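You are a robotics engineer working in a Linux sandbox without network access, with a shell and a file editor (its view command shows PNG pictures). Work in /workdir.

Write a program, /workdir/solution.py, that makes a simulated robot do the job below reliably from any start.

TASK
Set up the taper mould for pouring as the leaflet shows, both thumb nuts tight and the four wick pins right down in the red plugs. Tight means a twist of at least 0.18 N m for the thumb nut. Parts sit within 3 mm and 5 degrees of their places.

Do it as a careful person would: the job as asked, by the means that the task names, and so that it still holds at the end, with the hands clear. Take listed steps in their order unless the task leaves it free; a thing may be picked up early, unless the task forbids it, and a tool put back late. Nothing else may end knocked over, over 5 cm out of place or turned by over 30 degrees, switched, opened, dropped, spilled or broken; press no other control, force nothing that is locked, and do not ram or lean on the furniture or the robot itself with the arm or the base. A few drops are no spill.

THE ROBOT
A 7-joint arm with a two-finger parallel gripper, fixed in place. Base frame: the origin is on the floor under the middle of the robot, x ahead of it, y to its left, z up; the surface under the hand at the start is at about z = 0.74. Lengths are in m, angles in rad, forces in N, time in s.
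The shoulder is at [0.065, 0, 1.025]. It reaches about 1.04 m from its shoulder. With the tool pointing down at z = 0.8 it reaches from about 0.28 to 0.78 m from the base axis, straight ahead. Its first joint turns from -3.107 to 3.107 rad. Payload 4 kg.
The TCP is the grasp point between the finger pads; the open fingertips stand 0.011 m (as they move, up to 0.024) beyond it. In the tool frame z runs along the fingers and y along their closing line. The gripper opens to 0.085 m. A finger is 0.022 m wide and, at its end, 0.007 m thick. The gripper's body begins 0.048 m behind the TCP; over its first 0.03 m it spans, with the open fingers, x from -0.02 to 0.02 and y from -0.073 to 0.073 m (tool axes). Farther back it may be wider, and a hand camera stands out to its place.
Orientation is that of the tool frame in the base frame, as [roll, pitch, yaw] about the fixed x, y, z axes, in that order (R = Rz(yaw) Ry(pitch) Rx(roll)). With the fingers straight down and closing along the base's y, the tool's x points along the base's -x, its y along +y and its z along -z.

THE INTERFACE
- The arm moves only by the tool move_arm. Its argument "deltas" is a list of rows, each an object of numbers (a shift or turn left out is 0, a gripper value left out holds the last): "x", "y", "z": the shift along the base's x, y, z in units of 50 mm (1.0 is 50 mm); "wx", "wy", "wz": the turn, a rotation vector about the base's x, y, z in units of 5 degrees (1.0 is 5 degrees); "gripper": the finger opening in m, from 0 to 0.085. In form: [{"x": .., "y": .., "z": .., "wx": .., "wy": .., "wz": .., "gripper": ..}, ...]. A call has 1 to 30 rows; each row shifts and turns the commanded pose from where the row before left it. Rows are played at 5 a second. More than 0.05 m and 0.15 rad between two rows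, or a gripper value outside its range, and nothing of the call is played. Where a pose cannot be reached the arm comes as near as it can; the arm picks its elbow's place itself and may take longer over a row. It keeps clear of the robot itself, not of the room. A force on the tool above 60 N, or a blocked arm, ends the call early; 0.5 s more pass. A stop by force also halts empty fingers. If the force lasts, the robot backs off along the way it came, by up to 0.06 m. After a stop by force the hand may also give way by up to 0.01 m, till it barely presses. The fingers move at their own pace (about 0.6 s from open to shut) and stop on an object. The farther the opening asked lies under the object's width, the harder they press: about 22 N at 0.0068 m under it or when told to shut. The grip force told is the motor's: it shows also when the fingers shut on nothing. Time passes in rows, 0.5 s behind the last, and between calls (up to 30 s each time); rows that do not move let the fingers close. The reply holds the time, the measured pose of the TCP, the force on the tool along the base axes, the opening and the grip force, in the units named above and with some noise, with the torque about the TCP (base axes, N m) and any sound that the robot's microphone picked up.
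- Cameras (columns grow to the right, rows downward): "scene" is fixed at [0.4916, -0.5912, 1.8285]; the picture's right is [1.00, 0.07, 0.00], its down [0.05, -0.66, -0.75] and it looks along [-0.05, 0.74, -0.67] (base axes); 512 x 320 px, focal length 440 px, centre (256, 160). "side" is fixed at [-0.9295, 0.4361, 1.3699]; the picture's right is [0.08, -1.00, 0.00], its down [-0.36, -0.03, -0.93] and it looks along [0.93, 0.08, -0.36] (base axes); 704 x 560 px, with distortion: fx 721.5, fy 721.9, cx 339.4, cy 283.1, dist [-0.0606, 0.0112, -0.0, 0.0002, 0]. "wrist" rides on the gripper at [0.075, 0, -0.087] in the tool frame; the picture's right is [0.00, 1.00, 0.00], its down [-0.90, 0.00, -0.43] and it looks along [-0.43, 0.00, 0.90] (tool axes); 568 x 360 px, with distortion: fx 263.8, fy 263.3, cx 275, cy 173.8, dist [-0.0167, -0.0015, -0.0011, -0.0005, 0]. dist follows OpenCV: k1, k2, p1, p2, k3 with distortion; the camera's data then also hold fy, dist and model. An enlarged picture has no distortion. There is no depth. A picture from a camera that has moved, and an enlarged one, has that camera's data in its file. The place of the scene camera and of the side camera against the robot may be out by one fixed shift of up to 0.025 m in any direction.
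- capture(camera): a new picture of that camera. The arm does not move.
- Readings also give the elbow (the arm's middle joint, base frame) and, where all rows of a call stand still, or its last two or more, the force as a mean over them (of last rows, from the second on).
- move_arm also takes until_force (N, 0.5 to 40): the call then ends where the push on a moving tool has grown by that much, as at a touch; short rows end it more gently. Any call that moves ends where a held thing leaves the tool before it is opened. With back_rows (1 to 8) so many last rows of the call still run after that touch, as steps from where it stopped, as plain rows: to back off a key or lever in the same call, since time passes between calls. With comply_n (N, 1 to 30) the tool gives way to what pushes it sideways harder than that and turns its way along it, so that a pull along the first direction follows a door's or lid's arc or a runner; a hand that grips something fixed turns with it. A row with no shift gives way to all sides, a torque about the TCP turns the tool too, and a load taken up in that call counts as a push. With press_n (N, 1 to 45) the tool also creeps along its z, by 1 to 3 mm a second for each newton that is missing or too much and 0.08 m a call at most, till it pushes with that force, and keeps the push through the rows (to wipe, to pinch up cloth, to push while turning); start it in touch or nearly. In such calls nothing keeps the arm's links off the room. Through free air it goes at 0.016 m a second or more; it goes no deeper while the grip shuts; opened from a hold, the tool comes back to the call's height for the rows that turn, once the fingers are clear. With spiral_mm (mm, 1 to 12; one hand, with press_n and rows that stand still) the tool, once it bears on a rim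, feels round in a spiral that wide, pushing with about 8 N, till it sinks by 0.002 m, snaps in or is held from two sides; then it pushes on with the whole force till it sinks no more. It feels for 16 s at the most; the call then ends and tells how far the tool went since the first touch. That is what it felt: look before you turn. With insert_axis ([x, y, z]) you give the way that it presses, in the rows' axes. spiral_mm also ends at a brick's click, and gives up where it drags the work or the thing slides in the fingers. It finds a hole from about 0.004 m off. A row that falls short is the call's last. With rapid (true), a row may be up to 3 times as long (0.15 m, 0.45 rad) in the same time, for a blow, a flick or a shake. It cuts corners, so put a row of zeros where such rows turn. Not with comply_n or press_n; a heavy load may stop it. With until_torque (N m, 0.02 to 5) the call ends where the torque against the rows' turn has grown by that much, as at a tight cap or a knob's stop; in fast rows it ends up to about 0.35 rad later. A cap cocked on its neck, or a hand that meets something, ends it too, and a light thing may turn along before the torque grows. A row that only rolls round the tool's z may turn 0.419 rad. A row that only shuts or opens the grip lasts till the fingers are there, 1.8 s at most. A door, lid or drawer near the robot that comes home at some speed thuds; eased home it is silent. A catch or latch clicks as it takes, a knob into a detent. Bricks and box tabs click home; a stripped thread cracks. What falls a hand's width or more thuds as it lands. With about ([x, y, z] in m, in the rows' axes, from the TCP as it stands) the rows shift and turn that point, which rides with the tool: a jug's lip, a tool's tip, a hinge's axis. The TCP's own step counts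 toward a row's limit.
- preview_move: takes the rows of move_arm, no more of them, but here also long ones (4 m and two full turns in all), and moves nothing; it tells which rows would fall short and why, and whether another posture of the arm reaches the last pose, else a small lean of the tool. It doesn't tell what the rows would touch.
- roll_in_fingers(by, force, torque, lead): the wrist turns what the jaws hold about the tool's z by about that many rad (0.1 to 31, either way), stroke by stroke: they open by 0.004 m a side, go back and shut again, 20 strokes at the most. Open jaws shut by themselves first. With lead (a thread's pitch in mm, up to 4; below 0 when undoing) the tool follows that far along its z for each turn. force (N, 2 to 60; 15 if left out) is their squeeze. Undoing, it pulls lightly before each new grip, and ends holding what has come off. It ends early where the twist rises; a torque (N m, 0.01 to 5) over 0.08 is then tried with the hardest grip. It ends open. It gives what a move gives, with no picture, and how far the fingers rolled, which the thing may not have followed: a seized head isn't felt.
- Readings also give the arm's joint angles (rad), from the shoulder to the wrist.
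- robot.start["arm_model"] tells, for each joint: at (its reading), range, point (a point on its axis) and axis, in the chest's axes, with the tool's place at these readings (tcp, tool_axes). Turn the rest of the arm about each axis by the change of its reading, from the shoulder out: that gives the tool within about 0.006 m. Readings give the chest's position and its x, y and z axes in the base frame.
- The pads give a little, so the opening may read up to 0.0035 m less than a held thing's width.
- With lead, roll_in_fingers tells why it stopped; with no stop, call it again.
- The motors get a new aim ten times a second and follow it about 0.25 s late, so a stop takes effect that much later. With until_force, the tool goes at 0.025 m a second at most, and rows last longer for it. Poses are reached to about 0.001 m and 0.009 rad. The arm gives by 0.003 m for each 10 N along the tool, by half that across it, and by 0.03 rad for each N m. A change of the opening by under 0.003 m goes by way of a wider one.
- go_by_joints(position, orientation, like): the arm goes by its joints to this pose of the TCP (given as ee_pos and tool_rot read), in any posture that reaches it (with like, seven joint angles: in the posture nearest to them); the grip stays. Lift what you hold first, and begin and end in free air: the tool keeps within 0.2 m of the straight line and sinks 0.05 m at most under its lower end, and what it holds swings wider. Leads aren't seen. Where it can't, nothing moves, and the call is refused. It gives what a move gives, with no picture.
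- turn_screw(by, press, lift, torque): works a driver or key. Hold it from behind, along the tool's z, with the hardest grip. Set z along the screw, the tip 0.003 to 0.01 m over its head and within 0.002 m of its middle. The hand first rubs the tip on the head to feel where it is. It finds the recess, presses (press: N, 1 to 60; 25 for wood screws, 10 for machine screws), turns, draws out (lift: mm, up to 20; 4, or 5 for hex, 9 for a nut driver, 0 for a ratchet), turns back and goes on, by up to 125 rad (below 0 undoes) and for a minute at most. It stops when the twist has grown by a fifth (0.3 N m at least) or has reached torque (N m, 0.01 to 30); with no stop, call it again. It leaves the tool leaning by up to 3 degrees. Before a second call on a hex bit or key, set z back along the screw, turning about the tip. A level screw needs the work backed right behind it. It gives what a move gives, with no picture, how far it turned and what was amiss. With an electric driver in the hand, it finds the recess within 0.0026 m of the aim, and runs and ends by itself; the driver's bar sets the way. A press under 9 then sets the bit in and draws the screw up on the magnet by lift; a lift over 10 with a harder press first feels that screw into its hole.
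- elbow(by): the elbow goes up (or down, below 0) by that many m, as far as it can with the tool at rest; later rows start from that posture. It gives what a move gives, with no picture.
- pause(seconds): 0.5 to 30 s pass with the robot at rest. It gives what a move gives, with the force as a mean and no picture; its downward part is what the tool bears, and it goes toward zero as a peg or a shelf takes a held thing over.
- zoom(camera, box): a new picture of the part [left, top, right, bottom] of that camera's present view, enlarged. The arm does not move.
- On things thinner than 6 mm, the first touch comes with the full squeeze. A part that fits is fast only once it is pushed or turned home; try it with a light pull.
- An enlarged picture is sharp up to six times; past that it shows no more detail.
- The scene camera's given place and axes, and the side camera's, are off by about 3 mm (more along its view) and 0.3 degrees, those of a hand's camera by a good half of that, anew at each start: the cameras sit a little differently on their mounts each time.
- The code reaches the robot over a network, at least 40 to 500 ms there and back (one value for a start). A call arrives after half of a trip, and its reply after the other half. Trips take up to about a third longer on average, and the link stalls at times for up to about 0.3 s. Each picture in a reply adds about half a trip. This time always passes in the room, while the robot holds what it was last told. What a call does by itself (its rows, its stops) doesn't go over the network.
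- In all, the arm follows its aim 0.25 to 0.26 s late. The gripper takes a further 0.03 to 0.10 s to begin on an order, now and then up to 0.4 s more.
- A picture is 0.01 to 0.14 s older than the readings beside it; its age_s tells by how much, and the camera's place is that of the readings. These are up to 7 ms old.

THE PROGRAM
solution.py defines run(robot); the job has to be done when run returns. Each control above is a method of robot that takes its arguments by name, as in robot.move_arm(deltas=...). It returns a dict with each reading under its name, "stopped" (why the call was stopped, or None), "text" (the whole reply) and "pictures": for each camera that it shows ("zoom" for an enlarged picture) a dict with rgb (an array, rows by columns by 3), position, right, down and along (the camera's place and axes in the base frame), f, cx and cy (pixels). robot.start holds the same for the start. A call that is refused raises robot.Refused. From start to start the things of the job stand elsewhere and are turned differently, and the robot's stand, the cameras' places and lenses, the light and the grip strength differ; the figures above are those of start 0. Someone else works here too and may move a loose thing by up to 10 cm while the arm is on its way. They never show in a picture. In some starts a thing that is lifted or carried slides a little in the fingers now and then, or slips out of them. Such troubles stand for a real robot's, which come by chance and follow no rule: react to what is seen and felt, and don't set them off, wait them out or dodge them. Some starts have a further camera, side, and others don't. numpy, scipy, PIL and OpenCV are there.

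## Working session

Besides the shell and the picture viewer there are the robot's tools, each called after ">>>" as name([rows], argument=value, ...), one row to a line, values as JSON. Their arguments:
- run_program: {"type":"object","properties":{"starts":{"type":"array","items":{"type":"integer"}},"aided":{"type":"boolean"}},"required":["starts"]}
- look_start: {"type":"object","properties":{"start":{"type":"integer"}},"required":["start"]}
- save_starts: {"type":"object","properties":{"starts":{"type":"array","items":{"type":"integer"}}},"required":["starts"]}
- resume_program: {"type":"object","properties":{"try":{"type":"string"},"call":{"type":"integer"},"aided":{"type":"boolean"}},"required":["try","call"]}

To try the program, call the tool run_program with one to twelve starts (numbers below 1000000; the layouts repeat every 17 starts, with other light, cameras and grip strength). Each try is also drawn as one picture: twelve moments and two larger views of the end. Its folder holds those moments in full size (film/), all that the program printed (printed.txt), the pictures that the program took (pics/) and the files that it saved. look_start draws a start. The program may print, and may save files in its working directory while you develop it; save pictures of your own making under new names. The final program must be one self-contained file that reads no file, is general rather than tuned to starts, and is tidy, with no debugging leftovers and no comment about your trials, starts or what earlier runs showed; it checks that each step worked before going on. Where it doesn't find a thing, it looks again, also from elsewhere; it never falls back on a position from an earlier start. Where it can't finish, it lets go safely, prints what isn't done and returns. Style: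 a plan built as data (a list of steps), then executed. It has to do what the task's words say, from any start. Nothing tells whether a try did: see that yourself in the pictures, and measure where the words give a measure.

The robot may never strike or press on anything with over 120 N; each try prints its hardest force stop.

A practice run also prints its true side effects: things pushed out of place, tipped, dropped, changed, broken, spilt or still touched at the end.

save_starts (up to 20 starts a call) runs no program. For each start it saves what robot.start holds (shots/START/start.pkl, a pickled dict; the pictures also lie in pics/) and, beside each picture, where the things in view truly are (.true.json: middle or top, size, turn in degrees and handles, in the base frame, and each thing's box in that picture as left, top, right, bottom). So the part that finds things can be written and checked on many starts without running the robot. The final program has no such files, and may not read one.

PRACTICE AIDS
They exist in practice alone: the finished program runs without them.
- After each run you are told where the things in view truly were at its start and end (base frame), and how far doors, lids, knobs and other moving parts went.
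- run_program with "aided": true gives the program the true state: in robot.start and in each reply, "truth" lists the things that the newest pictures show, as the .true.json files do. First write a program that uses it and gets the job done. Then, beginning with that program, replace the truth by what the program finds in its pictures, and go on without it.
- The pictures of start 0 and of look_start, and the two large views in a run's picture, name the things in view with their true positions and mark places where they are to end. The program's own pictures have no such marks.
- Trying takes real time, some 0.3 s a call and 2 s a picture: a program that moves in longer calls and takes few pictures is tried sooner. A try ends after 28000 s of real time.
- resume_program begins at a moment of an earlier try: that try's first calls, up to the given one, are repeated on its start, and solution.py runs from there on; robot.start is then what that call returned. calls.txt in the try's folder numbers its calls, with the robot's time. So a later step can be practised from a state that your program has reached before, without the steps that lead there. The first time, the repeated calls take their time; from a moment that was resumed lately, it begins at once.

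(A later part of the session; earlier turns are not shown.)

```bash
cd /workdir; cat src/h_job.py
```

```text
# ---------------------------------------------------------------------------------------------------
# The job
# ---------------------------------------------------------------------------------------------------

BEARINGS = np.arange(-57, 118, 13.4) * DEG
SNUG, TIGHT = 0.06, 0.27


class Setback(Exception):
    """Something went wrong that another look and another go may mend."""


class Unfinished(Exception):
    """The job cannot be taken further."""


def beside(point):
    """The bearings of the stations round a point."""
    return np.clip(bearing(point), BEARINGS[2], BEARINGS[-3]) + np.arange(-2, 3) * 13 * DEG


class Job:
    def __init__(self, robot):
        self.arm = Arm(robot)
        self.scene = None
        self.held = None
        self.hold = None
        self.source = None
        self.turns = Counter()

    # Moving about

    def load(self):
        """The solids of the hand and of what it holds, in the tool frame."""
        solids = hand(round(self.arm.width + 2 * MM, 3))
        if self.held is None:
            return solids
        low, high = self.held.corners.min(0), self.held.corners.max(0)
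        return solids + [Solid(False, (low + high) / 2, (high - low) / 2)]

    def overhead(self, tool):
        return raised(tool, skin(self.load(), 0.05), OVERHEAD)

    def untangle(self):
        """Goes high up, and takes a fresh posture there."""
        self.rise(0.08)
        self.arm.go(raised(self.arm.tool, [(0, 0, 0)], OVERHEAD + 0.2))
        self.arm.untangle()

    def check_grip(self):
        if self.held is not None and self.arm.width < SHUT:
            name, self.held = self.held.kind.name, None
            raise Setback(f"the {name} has left the fingers")

    def head_for(self, tool, opening=None):
        """Goes over everything toward a pose in free air; tells if it got there."""
        if self.held is None and self.arm.tangled():
            self.untangle()
        obstacles = self.scene.obstacles() if self.scene else COLUMN
        self.arm.follow(way(self.arm.tool, tool, self.load(), obstacles, 0.03 if self.held else 0.044), opening)
        self.arm.lift_elbow()
        self.check_grip()
        return self.arm.near(tool, 6 * MM)

    def travel(self, tool, opening=None):
        """Goes over everything to a pose in free air, if need be from a fresh posture."""
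        if not self.head_for(tool, opening):
            self.untangle()
            if not self.head_for(tool, opening):
                raise Setback("the arm did not get there")

    def lower(self, tool, step=0.02):
        """Goes straight to a pose, ready to stop at a touch."""
        ran = self.arm.go(tool, step, until_force=6)
        self.check_grip()
        if not self.arm.near(tool, (9 if ran else 5) * MM):
            raise Setback("the hand met something on its way down")

    def rise(self, height):
        """Goes straight up as far as the arm reaches, and gives up a part that does not come."""
        arm = self.arm
        lift = next((lift for lift in np.arange(height, 0, -5 * MM) if in_reach(shifted(arm.tool, lift * Z))), 0)
        arm.shift(lift * Z, 0.015, until_force=20)
        self.check_grip()
        if self.held is not None and arm.reply["wrist_force"][2] < -15:
            name, self.held = self.held.kind.name, None
            arm.grip(self.hold.width + 8 * MM)
            raise Setback(f"the {name} is stuck")

    # Looking

    def past_load(self, view):
        return view.behind([(self.arm.tool @ self.held.place, self.held.kind.solids)] if self.held else [])

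    def picture_of(self, points, margin):
        return self.past_load(self.arm.picture_of(points, margin))

    def survey(self, angles, radius=0.5, height=1.24):
        """Pictures of the bench from stations on an arc round the shoulder."""
        arm, views = self.arm, []
        here = bearing(arm.tool[:3, 3])
        for angle in angles if abs(here - angles[0]) < abs(here - angles[-1]) else angles[::-1]:
            self.travel(station(angle, radius, height), None if self.held else FULL_OPENING)
            views += [self.past_load(arm.picture(box)) for box in ((0.035, 0, 0.635, 0.6), (0.265, 0, 0.865, 0.6))]
        return views

    def views_from(self, tools, points):
        views = []
        for tool in tools:
            self.head_for(tool, None if self.held else FULL_OPENING)
            views.append(self.picture_of(points, 0.08))
        return views

    def views_of_mould(self):
        """Pictures of the mould from all sides, and from close above it."""
        base = self.scene.base
        tools = [facing(base.middle + 0.03 * Z, bearing(base.middle) + heading * DEG, pitch * DEG, 0.35)
                 for heading, pitch in ((60, 17), (134, -40), (226, 17), (300, -40))]
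        for side in (90, -90):
            rotation = base.place[:3, :3] @ pointing(side * DEG)
            tools.append(pose(base.middle - 0.04 * rotation[:, 0], rotation))
        obstacles, tools = self.scene.obstacles(), filter(joints, map(self.overhead, tools))
        tools = [tool for tool in tools if clearance(tool, self.load(), obstacles) > 0.015]
        return self.views_from(tools, base.corners)

    def find_base(self, rounds):
        """Surveys the bench till the base shows, or the head that sits over it; returns its pose and the views."""
        topped = self.scene is not None and HEAD_SEAT in self.scene.seated
        kind, floor = (HEAD, HEAD_SEAT.home) if topped else (BASE, 0)
        views = []
        for angles, radius in rounds:
            views += self.survey(angles, radius)
            for place, quality in Chart(views, *WORKSPACE).find(kind, 1, floors=[floor])[:1]:
                if quality > 0.5:
                    return level(place), views
        raise Unfinished("the base is not to be seen")

    def begin(self):
        """Finds the base, learns from it how the camera sits, and finds everything else."""
        arm = self.arm
        arm.shift(max(0, 1.14 - arm.tool[2, 3]) * Z)
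        place, views = self.find_base([(BEARINGS, 0.5), (BEARINGS + 7 * DEG, 0.42)])
        self.scene = scene = Scene(place, views)
        arm.mount, place, quality = calibrate(BASE, place, scene.screened(self.views_of_mould()))
        if quality < 0.7:
            self.scene, arm.mount = None, np.eye(4)
            raise Setback("the base is not as it was seen")
        for view in views:
            view.camera = view.camera @ arm.mount
        scene.move_base(place)
        chart = scene.chart(views, *WORKSPACE)
        scene.spots = chart.clearings()
        self.take_stock(chart, undisturbed=True)
        self.search()

    def take_stock(self, chart, undisturbed=False):
        """Finds what is missing on a chart. Whatever may have fallen, or shows badly, gets a closer look."""
        scene, floors = self.scene, (0,) if undisturbed else (0, 18, 135)
        scene.fixtures = chart.fixtures(scene.fixtures)
        for kind in filter(scene.missing, MOVABLE):
            wanted = scene.missing(kind)
            looks = wanted + 2
            for place, quality in chart.find(kind, wanted, scene.middles(kind), floors):
                if scene.missing(kind) and looks and quality > 0.15 and scene.likely(Thing(kind, place)):
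                    if undisturbed and quality > 0.65 and lean(place) < 10 * DEG:
                        scene.loose.append(Thing(kind, place if kind.round else straightened(kind, place)))
                    else:
                        self.study(Thing(kind, place))
                        looks -= 1

    def study(self, thing):
        """Looks from several sides at what may be a part, and notes how it lies if it is one."""
        scene, kind = self.scene, thing.kind
        points = np.vstack([thing.corners + shift for shift in 0.025 * circle(4)])
        views = self.views_from(viewpoints(points.mean(0), scene.obstacles(), 4), points)
        if views:
            radius = 0.06 + np.ptp(kind.corners, axis=0).max() / 2
            chart = Chart(scene.screened(views, thing), thing.middle, radius, quorum=0.7 * len(views))
            place, quality = chart.examine(kind, thing.place, lambda place: scene.likely(Thing(kind, place)))
            if quality > 0.64:
                scene.add(Thing(kind, place))

    def search(self, point=None):
        """Looks for missing things: round a point first, then all over the bench, then from elsewhere."""
        scene = self.scene
        rounds = [(BEARINGS, 0.5, 1.24, WORKSPACE), (BEARINGS + 7 * DEG, 0.58, 1.2, WORKSPACE)]
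        if point is not None:
            rounds.insert(0, (beside(point), 0.5, 1.24, (point, 0.33)))
        for angles, radius, height, area in rounds:
            if any(map(scene.missing, MOVABLE)):
                views = self.survey(angles, radius, height)
                scene.confirm(views)
                self.take_stock(scene.chart(views, *area))

    def inspect(self):
        """Measures the base anew and checks the seats that show; tells if they are filled as they were."""
        scene = self.scene
        for _ in range(3):
            views = self.views_of_mould()
            clear = scene.screened(views, scene.base)
            place, quality = fit(BASE, scene.base.place, clear, leeway(5, 0.01, 0.01, 2), 8 * MM)
            if quality > 0.55:
                break
            scene.move_base(self.find_base([(beside(scene.base.middle), 0.5), (BEARINGS, 0.45)])[0])
        else:
            raise Unfinished("the base cannot be measured")
        scene.move_base(place)
        before = set(scene.seated)
        for seat in reversed(SEATS):
            if not scene.covered(seat) and (seat in before or self.held is None and scene.missing(seat.kind)):
                scene.check_seat(seat, views)
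        return set(scene.seated) == before

    def check_mould(self):
        """Checks with one picture that the mould is where it was; if that does not show, inspects it."""
        scene = self.scene
        top = scene.seated.get(HEAD_SEAT, scene.base)
        views = scene.screened([self.picture_of(top.corners, 0.15)], top)
        place, quality = fit(top.kind, top.place, views, leeway(3, 0.01, 0.01, 1), 5 * MM)
        if quality < 0.5 or norm(carry(place, top.kind.corners) - top.corners, axis=1).max() > 2 * MM:
            self.look_over()

    def look_in_hand(self):
        """Measures how the held part sits in the fingers, wherever it has slid to; tells if that was seen."""
        arm, held = self.arm, self.held
        views = [arm.picture_of(carry(arm.tool, held.corners), 0.3).seen_from(arm.tool)]
        spread = np.array([3 * MM, 0.5 * MM, 3 * MM, 1 * DEG, 4 * DEG, 1 * DEG])
        guesses = [shifted(turned(held.place, angle * DEG * Y, 0.015 * Z), np.array([x, 0, z]) * MM)
                   for angle in both(8, 16, 26) for z in (0, 6, 12) for x in both(6)]
        place, quality = best_fit(held.kind, guesses, views, spread, 4 * MM, 0.6)
        if quality > 0.45:
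            held.place = place
        return quality > 0.45

    def check_seat(self, seat, home=False):
        """Makes sure with a picture that a part sits in its seat and, if asked, that it is right down."""
        scene, kind = self.scene, seat.kind
        corners = carry(scene.place_of(seat, seat.foot), skin(kind.solids[:1], 0.05))
        if not scene.check_seat(seat, [self.picture_of(corners, 0.5 if kind.round else 0.05)]):
            raise Setback(f"the {kind.name} does not sit as it should")
        if home and scene.seated[seat].place[2, 3] > BENCH + (seat.home + 2.5) * MM:
            raise Setback(f"the {kind.name} is not right down")

    # Handling

    def sight(self, thing, views, reach):
        """Adds a picture of a part to the views, and locates the part on them."""
        kind = thing.kind
        margin = 0.4 if kind in (PLUG, TUBE, NUT) else 0.1
        views += self.scene.screened([self.arm.picture_of(thing.corners, margin)], thing)
        thing.place = locate(thing, views, reach)
        _, quality = fit(kind, thing.place, views[-1:], leeway(1.5, 1, 1, 1), 2 * MM)
        if quality < 0.45 * min(1, 2 * visible(kind, thing.place, views[-1])):
            raise Setback(f"the {kind.name} is not as it was seen")

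    def take(self, thing, move):
        """Checks from overhead that a part is still there, grips it and lifts it. A grip that fails is shunned."""
        scene = self.scene
        thing.place = move.pick.tool @ inverse(move.hold.tool)
        above = self.overhead(shifted(move.pick.tool, 0.04 * Z))
        lookouts = viewpoints(thing.middle, scene.obstacles(thing), 1) if lean(above) < 160 * DEG else []
        self.head_for((lookouts or [above])[0], move.pick.opening)
        if not scene.confirm([self.arm.picture((0.15, 0, 0.85, 0.7))]):
            raise Setback("something has been moved")
        scene.loose.remove(thing)
        try:
            self.grip(thing, move, above)
        except Setback:
            scene.shunned.append(carry(move.pick.tool, [(0.09, 0, -0.1)]))
            raise
        shift = scene.from_under(thing, self.arm.tool)
        if shift.any():
            self.rise(0.012)
            self.arm.shift(shift, 5 * MM, until_force=8)
        self.rise(0.05)

    def grip(self, thing, move, above):
        """Locates a part from overhead and from close by, and shuts the fingers on it."""
        arm, hold, views = self.arm, move.hold, []
        self.sight(thing, views, 6 * MM)
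        if not arm.near(above, 6 * MM):
            self.travel(above)
        self.lower(lifted(thing.place @ hold.tool, hand_corners(hold.width), thing.corners[:, 2].max() + 0.025))
        self.sight(thing, views, 3 * MM)
        tool = lifted(thing.place @ hold.tool, hand_corners(hold.width), FLOOR)
        self.lower(tool, 0.01)
        arm.settle(tool, 0.8 * MM)
        if not arm.near(tool, 5 * MM):
            raise Setback(f"the fingers do not get to the {thing.kind.name}")
        if hold.width < 5 * MM:  # a shank squeezes out from between the very tips
            arm.shift(-4 * MM * Z, 2 * MM, until_force=3)
        arm.grip(0)
        if not max(SHUT, hold.width - 5 * MM) < arm.width < hold.width + 2.5 * MM:
            arm.grip(move.pick.opening)
            raise Setback(f"the fingers did not close on the {thing.kind.name}")
        self.held, self.hold, self.source = Thing(thing.kind, inverse(arm.tool) @ thing.place), hold, thing.place

    def let_go(self):
        """Opens the fingers and draws the hand back; returns the part where it was left."""
        thing = Thing(self.held.kind, self.arm.tool @ self.held.place)
        self.arm.grip(self.hold.width + 8 * MM)
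        self.held = None
        self.rise(0.045)
        return thing

    def set_down(self, place):
        """Lowers the held part on a clearing till it bears, and lets it go."""
        self.travel(self.overhead(place @ inverse(self.held.place)))
        if self.held.kind is not PIN:
            self.look_in_hand()
        tool = place @ inverse(self.held.place)
        self.travel(self.overhead(tool))
        self.arm.go(shifted(tool, -5 * MM * Z), 0.01, until_force=5)
        self.check_grip()
        self.scene.loose.append(self.let_go())

    def put_away(self):
        """Sets the held part down on a clearing, or else where it was taken from."""
        kind, obstacles = self.held.kind, self.scene.obstacles()
        here, hold = Thing(kind, self.arm.tool @ self.held.place), self.hold._replace(tool=inverse(self.held.place))
        places = (place for rest in ([LYING, LEANING] if kind is PIN else [UPRIGHT, LYING])
                  for place in self.scene.clearings(here, rest))
        drops = (stance(kind, place, hold, obstacles).tool for place in places)
        self.set_down(next((tool @ self.held.place for tool in drops if tool is not None), self.source))

    def stage(self, thing):
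        """Moves a part to a clearing where it is handier; tells if it could."""
        move = self.scene.staging(thing)
        if move:
            self.take(thing, move)
            self.set_down(move.drop.tool @ inverse(move.hold.tool))
        return bool(move)

    def drag(self, thing):
        """Slides a part that cannot be gripped a little way with the shut fingertips; tells if it could."""
        arm, scene, obstacles = self.arm, self.scene, self.scene.obstacles(thing)
        options = [(k > 0, slide, point) for slide in scene.ways_out(thing)[:14]
                   for k, point in enumerate(contacts(thing, slide))]
        for on_top, slide, point in sorted(options, key=lambda option: option[0]):
            tool = fingertips_on(point, thing, obstacles, slide)
            if tool is not None:
                break
        else:
            return False
        self.travel(self.overhead(tool), 0)
        scene.loose.remove(thing)
        arm.go(shifted(tool, -5 * MM * on_top * Z), 0.01, until_force=3)
        arm.stroke(slide, on_top)
        self.rise(0.04)
        self.study(Thing(thing.kind, shifted(thing.place, slide * 0.8)))
        self.search(thing.middle)
        return True

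    def rearrange(self, things):
        """Moves one of some parts to a clearing, or else a neighbour that hems it in, or else slides it free."""
        scene = self.scene
        if not any(map(self.stage, itertools.chain(things, scene.hemming(things)))) and not any(map(self.drag, things)):
            if not scene.shunned:
                raise Unfinished(f"the {things[0].kind.name} cannot be gripped")
            scene.shunned.clear()

    def fetch(self, seat):
        """Clears a seat, and takes up the part that is handiest for it."""
        scene, kind = self.scene, seat.kind
        for _ in range(8):
            goal = Thing(kind, scene.place_of(seat, seat.foot))
            parts = [thing for thing in scene.loose if thing.kind is kind]
            if not parts:
                raise Unfinished(f"no further {kind.name} is to be seen")
            strays = scene.strays(goal)
            moves = {part: scene.transfer(part.place, seat, scene.obstacles(part)) for part in parts}
            thing = min(parts, key=lambda part: moves[part].cost - 100 * (part in strays))
            if moves[thing].hold and all(stray is thing for stray in strays):
                return self.take(thing, moves[thing])
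            self.rearrange(strays or parts)
        raise Unfinished(f"no {kind.name} can be made ready")

    def seating(self, seat):
        """The tool pose that has the held part in a seat, were it held as planned."""
        place, obstacles = self.scene.place_of(seat, seat.foot), self.scene.obstacles()
        tool = stance(seat.kind, place, self.hold, obstacles, seat.depth + 0.01).tool
        if tool is None:
            raise Setback(f"the {seat.kind.name} cannot be brought to its seat")
        return tool

    def approach(self, seat):
        """Brings the held part near its seat and checks on the mould; returns the place that the part is to take."""
        above = from_polar(*polar(self.seating(seat))[:4], 0, 0)
        aside = 0 if seat.kind.round else 0.1 * self.scene.base.place[:3, 1]  # a bar would hide the mould
        self.travel(self.overhead(min(shifted(above, aside), shifted(above, -aside),
                                      key=lambda tool: abs(polar(tool)[1] - 0.4))))
        self.check_mould()
        return self.seating(seat) @ inverse(self.hold.tool)

    def tool_for(self, place):
        """The tool pose that has the held part at a place, as it now sits in the fingers."""
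        tool = place @ inverse(self.held.place)
        if not joints(tool) or clearance(tool, hand(self.hold.width + 8 * MM), self.scene.obstacles()) < -1 * MM:
            raise Setback(f"the {self.held.kind.name} sits badly in the fingers")
        return tool

    def height_over(self, place):
        self.check_grip()
        return (self.arm.tool @ self.held.place)[2, 3] - place[2, 3]

    def set_in(self, seat, place):
        """Lowers the held part into its seat by feel; tells if it got there."""
        arm, clear = self.arm, seat.depth + 6 * MM
        if not self.look_in_hand():
            raise Setback(f"the {seat.kind.name} is not to be seen in the fingers")
        self.travel(self.overhead(self.tool_for(place)))
        self.lower(shifted(self.tool_for(place), clear * Z))
        for _ in range(3):
            if not self.look_in_hand():
                break
            tool = self.tool_for(place)
            arm.settle(tool, 0.6 * MM, self.held.corners)
            bears = not arm.go(shifted(tool, -7 * MM * Z), 2.5 * MM, until_force=5)
            if self.height_over(place) > 2.5 * MM:
                arm.feel_in()
            if self.height_over(place) < 2.5 * MM and bears:
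                return True
            arm.shift((clear - self.height_over(place)) * Z, 0.01, until_force=20)
        return False

    def aim_pin(self, seat, place):
        """Measures the held pin's tip against the plain top of the guide; returns its place under the hole, or None."""
        arm, held, guide = self.arm, self.held, self.scene.seated[GUIDE_SEAT]
        hole, plain = np.array([(seat.x, 0, 8), (math.copysign(46, seat.x), 0, 8)]) * MM
        backdrop = carry(guide.place, plain)
        for _ in range(4):
            sight = place[:3, :3] @ carry(inverse(held.place), LENS[:3, 3])
            self.lower(pose(backdrop + sight / sight[2] * 0.013, place[:3, :3]) @ inverse(held.place))
            view = arm.picture_of(backdrop + 0.04 * circle(8), 0.1)
            before, seen = held.place, up_to_tip(held.place, view.seen_from(arm.tool))
            if seen is None:
                break
            held.place = seen
            if norm(seen[:3, 3] - before[:3, 3]) < 1.5 * MM:
                views = self.scene.screened([self.past_load(view)], guide)
                top, quality = fit(GUIDE, guide.place, views, leeway(1.5, 0.01, 0.01, 0.2), 2.5 * MM)
                return shifted(place, (carry(top if quality > 0.5 else guide.place, hole) - place[:3, 3]) * (X + Y))
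        return None

    def thread(self, seat, place):
        """Lowers the held pin through its hole in the guide and far down its tube; tells if it got there."""
        arm, held = self.arm, self.held
        self.travel(self.overhead(shifted(self.tool_for(place), seat.depth * Z)))
        for _ in range(3):
            place = self.aim_pin(seat, place)
            if place is None:
                break
            tool = self.tool_for(place)
            self.lower(shifted(tool, (seat.depth + 8 * MM) * Z), 0.01)
            arm.settle(tool, 0.6 * MM, held.corners)
            arm.go(tool, 3 * MM, until_force=5)
            left = self.height_over(place)
            if left < 0.03:
                return True
            # A pin that meets the guide early has slid out of the fingers by that much.
            held.place = shifted(held.place, -max(0, left - seat.depth - 1 * MM) * held.place[:3, 2])
            arm.shift((seat.depth + 0.018 - self.height_over(place)) * Z, 0.01, until_force=20)
        return False

    # The steps

    def place(self, seat):
        """Fetches a part and sets it in its seat."""
        if seat in self.scene.seated:
            return
        self.turns[seat] = 0
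        self.fetch(seat)
        put_in = self.thread if seat.kind is PIN else self.set_in
        if not any(put_in(seat, self.approach(seat)) for _ in range(2)):
            raise Setback(f"the {seat.kind.name} does not go in")
        self.let_go()
        self.check_seat(seat)
        self.scene.shunned.clear()

    def hover(self, seat, aim):
        """Goes over a seated part to work on it; returns the pose that `aim` finds for it among the obstacles."""
        def go_over():
            part = self.scene.seated[seat]
            tool = aim(part, self.scene.obstacles(part))
            if tool is None:
                raise Unfinished(f"there is no room to work on the {seat.kind.name}")
            self.travel(self.overhead(shifted(tool, 0.03 * Z)), 0.04)
            return tool

        go_over()
        self.check_mould()
        return go_over()

    def straddle(self, seat):
        """Sets the open fingers round a nut on its stud."""
        tool = self.hover(seat, lambda nut, around: stance(NUT, nut.place, KNURL, around, 0.02, True).tool)
        self.lower(tool, 0.01)
        self.arm.settle(tool, 0.5 * MM)

    def run_down(self, seat, turns):
        """Turns a nut till it has made so many turns on its stud; if those were not enough, by one more."""
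        self.straddle(seat)
        turns = max(turns, self.turns[seat] + 1)
        for _ in range(8):
            if self.turns[seat] < turns - 0.1:
                self.turns[seat] += self.arm.roll(turns - self.turns[seat], SNUG)[0]
        self.rise(0.045)
        self.check_seat(seat, home=True)

    def tighten(self, seat, turns, twist):
        """Turns a nut, by so many turns at most, till it takes a twist."""
        self.straddle(seat)
        for _ in range(8):
            made, taken = self.arm.roll(turns, twist)
            turns -= made
            if taken or turns < 0.1:
                break
        self.rise(0.045)
        self.check_seat(seat, home=True)
        if not taken:
            raise Setback("the nut did not take the twist")

    def press(self, seat):
        """Pushes a pin right down with the shut fingertips. One that has missed its plug is to be drawn out again."""
        arm, scene, top = self.arm, self.scene, PIN.corners[:, 2].max() * Z
        tool = self.hover(seat, lambda pin, around: fingertips_on(carry(pin.place, top), pin, around))
        arm.grip(0)
        self.lower(shifted(tool, 0.01 * Z))
        arm.settle(tool, 0.8 * MM)
        bears = not arm.go(shifted(tool, -0.02 * Z), 2 * MM, until_force=14)
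        proud = arm.tool[2, 3] - tool[2, 3] + scene.seated[seat].place[2, 3] - BENCH - seat.home * MM
        self.rise(0.045)
        arm.grip(0.04)
        self.check_seat(seat)
        if not bears or proud > 2.5 * MM:
            scene.loose.append(scene.seated.pop(seat))
            raise Setback("the pin is not right down")

    def look_over(self, _=None):
        if not self.inspect():
            raise Setback("the mould has been disturbed")

    def recover(self):
        """Gets the hand free and empty, and takes stock."""
        point = self.arm.tool[:3, 3]
        self.rise(0.05)
        if self.held is not None:
            self.put_away()
        self.inspect()
        self.search(point)

    def leave(self):
        """Sets down what is held and takes the open hand up and away."""
        self.rise(0.05)
        if self.held is not None:
            self.put_away()
        self.travel(station(bearing(self.arm.tool[:3, 3]), 0.45, 1.24), FULL_OPENING)


Step = namedtuple("Step", "words action seat details", defaults=((),))
PLAN = [
    *(Step(f"plug {k} in its socket", Job.place, seat) for k, seat in enumerate(PLUGS, 1)),
    *(Step(f"tube {k} on its plug", Job.place, seat) for k, seat in enumerate(TUBES, 1)),
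    Step("pouring head on the tubes", Job.place, HEAD_SEAT),
    Step("pin guide on the head", Job.place, GUIDE_SEAT),
    # One nut tightened alone would tip the head over the outer tube, so both come down before either pulls.
    Step("thumb nut 1 on its stud", Job.place, NUTS[0]),
    Step("thumb nut 1 run down", Job.run_down, NUTS[0], (5,)),
    Step("thumb nut 2 on its stud", Job.place, NUTS[1]),
    Step("thumb nut 2 snug", Job.tighten, NUTS[1], (8, SNUG)),
    Step("thumb nut 1 snug", Job.tighten, NUTS[0], (3, SNUG)),
    Step("thumb nut 2 tight", Job.tighten, NUTS[1], (3, TIGHT)),
    Step("thumb nut 1 tight", Job.tighten, NUTS[0], (3, TIGHT)),
    Step("thumb nut 2 still tight", Job.tighten, NUTS[1], (3, TIGHT)),
    *(Step(f"wick pin {k} {words}", action, seat) for k, seat in enumerate(PINS, 1)
      for words, action in (("through the guide", Job.place), ("right down in its plug", Job.press))),
    Step("the whole mould looked over", Job.look_over, HEAD_SEAT),
]


def work(job, done):
    """Takes the steps in their order. After a setback, those whose part has left its seat are taken again."""
    setbacks, upset = 0, False
    while len(done) < len(PLAN):
        step = next(step for step in PLAN if step not in done)
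        try:
            if job.scene is None:
                job.begin()
            elif upset:
                job.recover()
                done -= {each for each in done if each.seat not in job.scene.seated}
            else:
                step.action(job, step.seat, *step.details)
                done.add(step)
            upset = False
        except (Setback, job.arm.robot.Refused) as setback:
            print(f"{step.words}: {setback}")
            setbacks, upset = setbacks + 1, True
            if setbacks > 18:
                raise Unfinished("too much has gone wrong") from setback


def run(robot):
    job, done = Job(robot), set()
    try:
        work(job, done)
    except Unfinished as reason:
        print(f"Stopping: {reason}")
    try:
        job.leave()
    except (Setback, Unfinished, robot.Refused) as reason:
        print(f"While leaving: {reason}")
    for step in PLAN:
        if step not in done:
            print(f"Not done: {step.words}")
```

```bash
cd /workdir; cat src/f_planner.py; cat dev/exp4.py; cat dev/trace.py; cat dev/build.sh; cat dev/res.py; ls runs | tail -20
```

```text
# ---------------------------------------------------------------------------------------------------
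# Choosing grips and ways
# ---------------------------------------------------------------------------------------------------

Hold = namedtuple("Hold", "tool width cost square")
Stance = namedtuple("Stance", "cost tool opening")
NO_STANCE = Stance(math.inf, None, None)
FLOOR, OVERHEAD = BENCH + 1.8 * MM, BENCH + 0.175


def holds(kind, face, xs, zs, angles, width=None, site=np.eye(4), lever=1.0):
    """Ways to hold a part, as tool poses in its frame.

    The fingers close along the site's y on a `face` (half its length and its span of heights) and come
    down at one of the angles, with their tips at one of xs and zs. An off-centre grip costs 1 per `lever`,
    and a shallow one much more, as a part squeezes out from between the very tips.
    """
    width = width or kind.width
    half, low, high = face
    core = np.array([(x, 0, z) for x in np.arange(-half, half + 1, 2) for z in np.arange(low + 0.5, high)]) * MM
    result = []
    for angle, x, z in itertools.product(angles, xs, zs):
        rotation = pointing(0, angle * DEG)
        tip = pose((x * MM, 0, z * MM), rotation)
        local = carry(inverse(tip), core)
        inside = np.minimum(-local[:, 2], 11 * MM - np.abs(local[:, 0])) * (local[:, 2] > -30 * MM)
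        touched, bite = core[inside > 0.5 * MM, 2], min(1, inside.max() / min(5.5 * MM, width / 2))
        tool = site @ shifted(tip, -fingertip(width) * rotation[:, 2])
        if bite > 0.4 and min(distance(hand(width + 8 * MM), carry(inverse(tool), kind.skin)).min(),
                              distance(kind.solids, carry(tool, hand_corners(width + 8 * MM))).min()) > 0.8 * MM:
            contact = min(1, np.ptp(touched) / (min(high - low - 1, 20) * MM))
            offset = norm((site @ tip)[:2, 3])
            cost = 2 * (1 - contact) + 6 * (1 - bite) + offset / lever
            result.append(Hold(tool, width, cost, angle == 0 and offset < 1 * MM))
    return result


STEEP, SQUARE_ON, OVER = both(15, 30, 45, 60), both(75, 90)[1:], both(120, 135, 150)[1:] + [180]
HOLDS = {
    PLUG: holds(PLUG, (0, 0, 14), both(5), (4.5, 6, 7.7, 9.2, 10.5), STEEP + SQUARE_ON + OVER, lever=0.02),
    TUBE: holds(TUBE, (0, 0, 90), both(3, 6), (66, 74), STEEP, lever=0.02)
    + holds(TUBE, (0, 0, 90), both(3, 6), (45, 62, 78), SQUARE_ON, lever=0.02),
    HEAD: holds(HEAD, (130, 0, 24), both(15, 30), (5, 9, 13), both(15, 30, 45) + OVER, lever=0.015)
    + holds(HEAD, (20, 9, 24), both(5), (11, 13.5, 15.5, 17.5), both(15, 30, 40), 36 * MM,
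            pose((0.114, 0, 0), turn(90 * DEG * Z)), lever=0.03),
    GUIDE: holds(GUIDE, (130, 0, 8), both(20, 40, 60, 80), (1.6, 2.6, 3.6), both(10, 20), lever=0.05),
    NUT: holds(NUT, (0, 4, 14), both(5), (3.5, 5.5, 7.5, 10.5), STEEP + SQUARE_ON + OVER, lever=0.02),
    PIN: holds(PIN, (0, 115, 130), both(1.5, 3.5, 4.2), (113, 116, 119, 122), STEEP + SQUARE_ON + OVER, lever=0.02)
    + [hold._replace(cost=hold.cost + 3)
       for hold in holds(PIN, (0, 5, 115), both(1, 3), (30, 50, 70, 90), both(60, 75, 90, 105, 120)[1:], 3 * MM)],
}
SPINS = np.array([pose(rotation=turn(degrees * DEG * Z)) for degrees in range(0, 360, 15)])
KNURL, = holds(NUT, (0, 4, 14), [0], [5.5], [0])


def twins(kind, place):
    """The poses that leave a thing as it is. An upright pin is held along or across what it stands in."""
    places, count = [place], 4 if kind is PIN and lean(place) < DEG else 24 if kind.round else 2
    if kind.reversible:
        places.append(place @ pose(2 * kind.middle, turn(math.pi * X)))
    if kind.round:
        places = [each @ pose(rotation=turn(math.atan2(each[2, 1], each[2, 0]) * Z)) for each in places]
    return np.vstack([each @ SPINS[::len(SPINS) // count] for each in places])


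def strain(downward):
    """The cost of a tilted tool, from the downward part of its direction."""
    tilt = np.arccos(np.clip(downward, -1, 1))
    return np.where(tilt < 63 * DEG, (tilt / (25 * DEG)) ** 2 + tilt, np.inf)


def lowest(tool, opening):
    return carry(tool, hand_corners(opening))[:, 2].min()


def clearance(frame, solids, points, most=0.025):
    """How near some points come to solids in a frame, if they come nearer than `most`."""
    local = carry(inverse(frame), points)
    return distance(solids, local[distance([bounds(solids)], local) < most]).min(initial=most)


def open_above(tool, opening, obstacles):
    return all(clearance(shifted(tool, rise * Z), hand(opening), obstacles, 2 * MM) > 0 for rise in (0.03, 0.06, 0.09))


def stance(kind, place, hold, obstacles, rise=0.04, picking=False):
    """The best tool pose and opening for a hold on a part at a place, from where it must lift by `rise`.

    The fingers open wider to pick a part up; to put it down they may touch the bench just before it does.
    """
    margins, floor = ((9 * MM, 4.5 * MM), FLOOR) if picking else ((4 * MM,), FLOOR - 4 * MM)
    best, tools = NO_STANCE, twins(kind, place) @ hold.tool
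    costs = strain(-tools[:, 2, 2]) + np.where(np.abs(tools[:, 2, 1]) < 0.52, 3 * np.abs(tools[:, 2, 1]), np.inf)
    for tool, cost in zip(tools, costs):
        if cost >= best.cost or lowest(tool, hold.width) < floor:
            continue
        angles = joints(tool)
        cost += 0.04 * angles[6] ** 2 if angles else math.inf
        if cost >= best.cost or not joints(shifted(tool, rise * Z)):
            continue
        lens, middle = carry(shifted(tool, 0.03 * Z), LENS[:3, 3]), tool[:3, 3] + 0.02 * tool[:3, 2]
        for margin in margins:
            opening = hold.width + 2 * margin
            room = clearance(tool, hand(opening), obstacles, 0.012)
            total = cost + 3 * (1 - room / 0.012) ** 2 + 100 * (margins[0] - margin)
            clear = room > 1.5 * MM and lowest(tool, opening) > floor - 1 * MM
            if clear and total < best.cost and open_above(tool, opening, obstacles):
                total += 0.5 * (off_line(obstacles, middle, lens, 0.2) < 0.012)
                best = min(best, Stance(total, tool, opening), key=lambda each: each.cost)
    return best


Transfer = namedtuple("Transfer", "cost hold pick drop")
NO_TRANSFER = Transfer(math.inf, None, None, None)


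def transfers(kind, start, ends, options, obstacles, rise=0.04):
    """For each of some ends, the best of some holds for taking a part there, to be lowered by `rise`."""
    directions = np.array([hold.tool[:3, 2] for hold in options])

    def least_strain(place):
        return strain(np.max([-directions @ twin[2, :3] for twin in twins(kind, place)], axis=0))

    def around(place):
        return obstacles[norm(obstacles - carry(place, kind.middle), axis=1) < 0.4]

    here, picks = around(start), {}
    floors = least_strain(start) + [hold.cost for hold in options]
    for end in ends:
        there, least, best = around(end), floors + least_strain(end), NO_TRANSFER
        for k in np.argsort(least, kind="stable"):
            if least[k] >= best.cost:
                break
            if k not in picks:
                picks[k] = stance(kind, start, options[k], here, picking=True)
            if options[k].cost + picks[k].cost < best.cost:
                drop = stance(kind, end, options[k], there, rise)
                move = Transfer(options[k].cost + picks[k].cost + drop.cost, options[k], picks[k], drop)
                best = min(best, move, key=lambda each: each.cost)
        yield best


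def seating_holds(kind):
    """The holds that a part may be set in with: square ones, or for a pin those on its knob that show its tip."""
    if kind is PIN:
        return [hold for hold in HOLDS[kind]
                if hold.width == kind.width and -0.01 < inverse(hold.tool)[0, 3] < 0.09 and hold.tool[2, 2] < -0.6]
    return [hold for hold in HOLDS[kind] if hold.square or kind is GUIDE]


def fingertips_on(point, thing, obstacles, slide=0 * Z):
    """The handiest pose with the shut fingertips on a point at a thing, from which they can slide some way; or None."""
    near = obstacles[norm(obstacles[:, :2] - point[:2], axis=1) < 0.4]
    for pitch in np.array([0, 15, -15, 30, -30, 45, 60]) * DEG:
        tools = []
        for heading in np.arange(0, 360, 15) * DEG:
            rotation = pointing(heading, pitch)
            corners = hand_corners(0) @ rotation.T
            tools.append(pose(point - corners[corners[:, 2] < corners[:, 2].min() + 1 * MM].mean(0), rotation))
        for tool in sorted(filter(joints, tools), key=lambda tool: abs(joints(tool)[6])):
            stops = [shifted(tool, share * slide) for share in (0, 1, 0.5)]
            if (all(joints(shifted(stop, 0.04 * Z)) and clearance(stop, hand(0), near, 3 * MM) > 2 * MM
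                    and open_above(stop, 0, near) for stop in stops)
                    and clearance(tool, hand(0), thing.skin) > -3 * MM):
                return tool
    return None


def contacts(thing, slide):
    """Where the fingertips can take a part along a slide: one point low behind it, then some on its top."""
    ahead, kind, body = unit(slide), thing.kind, thing.skin - thing.middle
    lane = body[np.abs(body @ np.cross(Z, ahead)) < 0.011]
    points = [((lane @ ahead).min() - 0.013) * ahead + (lane[:, 2].min() + 3 * MM) * Z]
    along = -thing.place[:3, 2] if kind.round else thing.place[:3, 0]
    for aside in np.vstack([0 * Z, kind.width / 3 * circle(4), np.outer(both(0.035, 0.07)[1:], along)]) * (X + Y):
        top = body[norm((body - aside)[:, :2], axis=1) < 8 * MM, 2]
        if len(top):
            points.append(aside + top.max() * Z)
    return thing.middle + points


def facing(target, heading, pitch, away):
    """The tool pose from which the camera has a target in the clear part of its picture."""
    rotation = pointing(heading, pitch)
    return pose(target - away * rotation @ turn(-12 * DEG * Y) @ Z - rotation @ LENS[:3, 3], rotation)


def station(angle, radius, height):
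    """A tool pose for looking down on a slice of the bench."""
    return facing(from_polar(angle, radius, height, 0, 0, 0)[:3, 3], angle + 90 * DEG, -12 * DEG, 0)


def viewpoints(target, obstacles, count):
    """Tool poses in free air that show a target from above and from as different sides as can be reached."""
    tools = [facing(target, heading * DEG, pitch * DEG, away)
             for heading in range(0, 360, 30) for pitch in (-26, -10, 12, 32, 48) for away in (0.34, 0.44)]
    tools = [tool for tool in filter(joints, tools)
             if lowest(tool, 0) > OVERHEAD and clearance(tool, hand(FULL_OPENING), obstacles) > 0.024]
    if not tools:
        return []
    sights = np.array([carry(tool, LENS[:3, 3]) - target for tool in tools])
    costs = norm(sights, axis=1) + 0.02 * np.abs([joints(tool)[6] for tool in tools])
    costs += [off_line(obstacles, target, target + sight, 0.1) < 0.012 for sight in sights]
    chosen = [np.argmax(unit(sights)[:, 2] - costs)]
    while len(chosen) < min(count, len(tools)):
        spacing = np.min([norm(unit(sights) - unit(sights[k]), axis=1) for k in chosen], axis=0)
        chosen.append(np.argmax(spacing - costs))
    return sorted((tools[k] for k in set(chosen)), key=lambda tool: polar(tool)[3])


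def lifted(tool, corners, height):
    """The pose lifted till some corners on the tool are above a height."""
    return shifted(tool, max(0, height - carry(tool, corners)[:, 2].min()) * Z)


def raised(tool, corners, height):
    """The pose lifted above a height, and drawn in till it is in reach."""
    tool = lifted(tool, corners, height)
    for _ in range(60):
        if in_reach(tool):
            break
        tool = shifted(tool, -0.005 * unit((tool[:3, 3] - SHOULDER) * (X + Y)))
    return tool


def way(start, end, solids, obstacles, step):
    """Poses that lead up from one pose, across over everything, and down to another."""
    corners, tall = skin(solids, 0.05), obstacles[obstacles[:, 2] > OVERHEAD - 0.01]
    best = (-math.inf, None)
    for height, radius, tilt in itertools.product(np.arange(OVERHEAD, 1.05, 0.03), (math.inf, 0.45), (1, 0)):
        stops = [raised(tool, corners, height) for tool in (start, end)]
        stops[1:1] = [from_polar(angle, min(out, radius), up, spin, tilt * x, tilt * y)
                      for angle, out, up, spin, x, y in map(polar, stops)]
        across = [raised(tool, corners, height) for a, b in zip(stops, stops[1:]) for tool in sweep(a, b, step)]
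        room = min(clearance(tool, solids, tall) for tool in across)
        ease = room - min(0.015, 2 * MM * sum(joints(tool) is None for tool in across))
        if ease > best[0] + 1 * MM:
            best = (ease, line(start, stops[0], step) + across + line(stops[-1], end, step))
        if ease > 0.02:
            break
    return best[1]



# ---- experiment ----
_nt=Arm.note
def _note(a,r,aim=None):
    _log('      joints',np.array(r['joint angles'])*10,'elbow',r.get('elbow'),'aim',None if aim is None else aim[:3,3]*1e3,r.get('out of reach, approached as far as the arm can','')); return _nt(a,r,aim)
Arm.note=_note
def work(j,done):
    a=j.arm; R=a.robot; t0=a.tool
    a.shift(0.05*Z); _log('A: elbow down')
    a.note(R.elbow(by=-0.05)); _log(a.reply['text'][-500:]); a.shift(0.04*Z)
    for b in BEARINGS[::-1][:6]: _log('station',round(b/DEG),j.head_for(station(b,0.5,1.24)))
    for r,h in ((0.5,1.24),(0.42,1.24),(0.58,1.2)):
        for b in [*BEARINGS[-5:],*BEARINGS[::-1][1:5]]: _log('station',r,round(b/DEG),j.head_for(station(b+7*DEG*(r!=0.5),r,h)))
    done.update(PLAN); raise TimeoutError


# ---- development only ----
import pickle as _pk, time as _tm, traceback as _tb
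np.set_printoptions(precision=1,suppress=True,linewidth=200,sign=' ',floatmode='fixed')
_F=open('trace.txt','w'); _N=[0]; _T={}; _FITS=[]; _CH=[]; _Q=[0,0]; _JOB=[None]
_T0=_tm.time(); _CAP=[6300]
def _log(*a): print(*a,file=_F,flush=True)
_NAMES={'base':'mould base','plug':'tip plug','tube':'mould tube','head':'pouring head','guide':'pin guide','pin':'wick pin','nut':'thumb nut'}
class _Proxy:
    def __init__(s,r): s._r=r; s.start=r.start; s.Refused=r.Refused; _T['t']=r.start.get('truth',[])
    def __getattr__(s,name):
        def call(**k):
            if _tm.time()-_T0>_CAP[0]: raise TimeoutError('real time cap')
            try: r=getattr(s._r,name)(**k)
            except s.Refused as e: _log('   REFUSED',name,str(e)[:150]); raise
            _N[0]+=1
            if r.get('truth'): _T['t']=r['truth']
            if name=='zoom': r['pictures']['zoom']['n']=_N[0]
            else:
                o={a:b for a,b in k.items() if a not in('deltas','position','orientation','like','insert_axis')}
                snd=[l for l in r['text'].split('\n') if 'sound' in l or 'hear' in l or 'first touch' in l or 'rolled' in l]
                _log('   #%d t%.0f %s[%d] %s p'%(_N[0],r.get('clock',0),name[:4],len(k.get('deltas',[])),o or ''),np.array(r['ee_pos'])*1e3,'F',np.array(r['wrist_force']),'w%.1f'%(r['gripper_width']*1e3),'j2 %.1f j3 %.1f j7 %.1f'%(r['joint angles'][1],r['joint angles'][2],r['joint angles'][6]),(r['stopped'] or '')[:110],*snd)
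                if name[:4]=='roll':
                    _log('      moment',np.array(r['moment'])*100)
                    if not isinstance(r.get('fingers rolled'),float): _log('KEYS',{a:b for a,b in r.items() if a not in('text','truth')}); r['fingers rolled']=float(r['text'].split('fingers rolled:')[1].split()[0])
            return r
        return call
_vi=View.__init__
def _vinit(s,p): _vi(s,p); s.n=p.get('n')
View.__init__=_vinit
def _tell(kind=None): _log('   truth',[(t['name'].split()[-1],*[round(c*1e3) for c in t['centre']],t.get('tilt')) for t in _T['t'] if kind is None or t['name']==_NAMES[kind.name]])
def _wrap(cls,name,quiet=False):
    f=getattr(cls,name)
    def g(*a,**k):
        t=_tm.process_time()
        if not quiet: _log('>',name,*[(x.kind.name,x.x) for x in a if isinstance(x,Seat)],*[(x.kind.name,(x.middle*1e3).round().tolist(),round(lean(x.place)/DEG)) for x in a if isinstance(x,Thing)],*['cost %.1f tilt %.0f/%.0f open %.0f'%(x.cost,180-lean(x.pick.tool)/DEG,180-lean(x.drop.tool)/DEG,x.pick.opening*1e3) for x in a if isinstance(x,Transfer)])
        _Q[0]+=quiet
        try: return f(*a,**k)
        except (Setback,Unfinished) as e:
            if not getattr(e,'told',0): _log('!!',type(e).__name__,e); e.told=1
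            raise
        finally:
            _Q[0]-=quiet
            if name in('run_down','tighten','press') and _T['t']: _tell()
            if name=='begin' and a[0].scene:
                c=a[0].scene; _pk.dump(dict(base=c.base.place,things=[(t.kind.name,t.place) for t in c.loose],fixtures=c.fixtures,spots=c.spots,leaflet=c.leaflet,outline=c.outline),open('scene.pkl','wb'))
    g.__name__=name; setattr(cls,name,g)
for _n in 'begin search study take set_in set_down stage drag let_go approach check_mould put_away look_in_hand aim_pin thread check_seat recover fetch inspect run_down tighten press find_base leave place look_over'.split(): _wrap(Job,_n)
PLAN[:]=[s._replace(action=getattr(Job,s.action.__name__)) for s in PLAN]
_wrap(Chart,'find',True); _wrap(Chart,'examine',True)
def _vs(views): return [(v.n,v.camera,[(a,[tuple(x) for x in b]) for a,b in v.screens]) for v in views]
def _chart(name):
    f=getattr(Chart,name)
    def g(s,kind,*a,**k):
        t=_tm.process_time(); r=f(s,kind,*a,**k)
        _log('    ',name,kind.name,'pics',s.views[0].n,s.views[-1].n,'c%d'%len(_CH),'cpu%.0f'%(_tm.process_time()-t),*['q%.2f %s l%.0f e%s;'%(q,(carry(p,kind.middle)*1e3).round(),lean(p)/DEG,_err(kind,p)) for p,q in (r[:a[0]+1] if name=='find' else [r]) if p is not None])
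        _CH.append((name,kind.name,[x for x in a if not callable(x)],k,s.low+s.span/2,s.span/2,s.bench,_vs(s.views),r,_T['t'])); return r
    setattr(Chart,name,g)
_chart('find'); _chart('examine')
def _truth(kind,place):
    mid=carry(place,(kind.skin.max(0)+kind.skin.min(0))/2)
    c=[np.array(t['centre']) for t in _T['t'] if t['name']==_NAMES.get(kind.name)]
    return (mid-min(c,key=lambda x:norm(x-mid)))*1e3 if c else ''
def _err(kind,p): e=_truth(kind,p); return round(float(norm(e))) if len(e) else ''
_fit=fit
def fit(kind,guess,views,spread,reach):
    p,q=_fit(kind,guess,views,spread,reach)
    if not _Q[0]:
        inhand=p[2,3]<0.5; w=_JOB[0].arm.tool@p if inhand else p
        if not _Q[1] or q<0.5:
            _log('     fit',kind.name,'pics',[v.n for v in views][-3:],'q%.2f'%q,'d',(carry(p,kind.middle)-carry(guess,kind.middle))*1e3,'rot',turn_between(guess,p)/DEG,'foot%.1f'%((w[2,3]-BENCH)*1e3),'err',_truth(kind,w),'i%d'%len(_FITS))
            _FITS.append((kind.name,guess,p,spread,reach,_vs(views)))
    return p,q
_ut=up_to_tip
def up_to_tip(place,view):
    p=_ut(place,view); _log('     tip pic',view.n,None if p is None else (p[:3,3]-place[:3,3])*1e3,'at',place[:3,3]*1e3,'i%d'%len(_FITS))
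    _FITS.append(('pin',place,place if p is None else p,None,None,_vs([view]))); return p
_cf=Scene.confirm
def _confirm(s,v):
    _Q[1]=1
    try: return _cf(s,v)
    finally: _Q[1]=0
Scene.confirm=_confirm
_ts=Job.take_stock
def _take_stock(j,*a,**k):
    r=_ts(j,*a,**k); s=j.scene; _log('   stock missing',[(k.name,s.missing(k)) for k in MOVABLE if s.missing(k)],'leaflet',s.leaflet is not None,[(t.kind.name,_err(t.kind,t.place),round(lean(t.place)/DEG)) for t in s.loose]); return r
Job.take_stock=_take_stock
_cal=calibrate
def calibrate(kind,guess,views):
    m,p,q=_cal(kind,guess,views); _log('   calib',len(views),m[:3,3]*1e3,turn_between(np.eye(4),m)/DEG*10,'q%.2f'%q,'err',_truth(kind,p)); return m,p,q
_ji=Job.__init__
def _jinit(s,r): _ji(s,r); _JOB[0]=s
Job.__init__=_jinit
_run=run
def run(robot):
    t=_tm.time()
    try: _run(_Proxy(robot))
    except TimeoutError: print('TIME CAP')
    except Exception: _log(_tb.format_exc()); print(_tb.format_exc()[-600:])
    finally:
        _pk.dump(_FITS,open('fits.pkl','wb')); _pk.dump(_CH,open('charts.pkl','wb'))
        print('calls',_N[0],'real %.0f cpu %.0f'%(_tm.time()-t,_tm.process_time()))
#!/bin/bash
cd /workdir; cat src/*.py > /tmp/clean.py; python3 dev/lint.py /tmp/clean.py | grep -v "unused local"
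if [ "$1" = final ]; then cat src/*.py > solution.py; else cat src/*.py dev/trace.py $1 > solution.py; fi
python3 -c "import ast;ast.parse(open('/workdir/solution.py').read())"; wc -l solution.py

# ---- resume hook ----
import re as _re
_RUN,_UPTO=eval(open('/workdir/dev/res.txt').read())
_run3=run
def run(robot):
    r=robot.capture(camera='wrist'); r2=robot.move_arm(deltas=[{}]); r2['pictures']=r['pictures']; robot.start=r2; _run3(robot)
_work=work
def work(j,done):
    W=_pk.load(open(f'/workdir/runs/{_RUN}/scene.pkl','rb')); K={k.name:k for k in MOVABLE}
    l=[x for x in open(f'/workdir/runs/{_RUN}/trace.txt') if 'calib' in x][0]; a,b=[np.array(x.split(),float) for x in _re.findall(r'\[([^\]]*)\]',l)[:2]]
    j.arm.mount=pose(a*MM,turn(b/10*DEG))
    s=j.scene=Scene.__new__(Scene); s.base=Thing(BASE,W['base']); s.outline=W['outline']; s.leaflet=W['leaflet']; s.fixtures=W['fixtures']; s.spots=W['spots']; s.shunned=[]
    s.seated={q:Thing(q.kind,s.place_of(q,q.home)) for q in SEATS[:_UPTO]}; q=SEATS[_UPTO-1]; s.seated[q].place=s.place_of(q,q.foot)
    s.loose=[Thing(K[k],p) for k,p in W['things'] if not any(x.kind.name==k for x in s.seated)]
    first=[k for k,st in enumerate(PLAN) if st.seat==q][0]; done.update(PLAN[:first+1])
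    j.search(); _work(j,done)
029_start153
030_start164
030_start165
030_start166
030_start167
030_start168
030_start169
030_start170
030_start171
030_start172
030_start173
030_start174
030_start175
032_start164
033_start1003
033_start14
033_start164
034_start14
034_start164
035_start164
```

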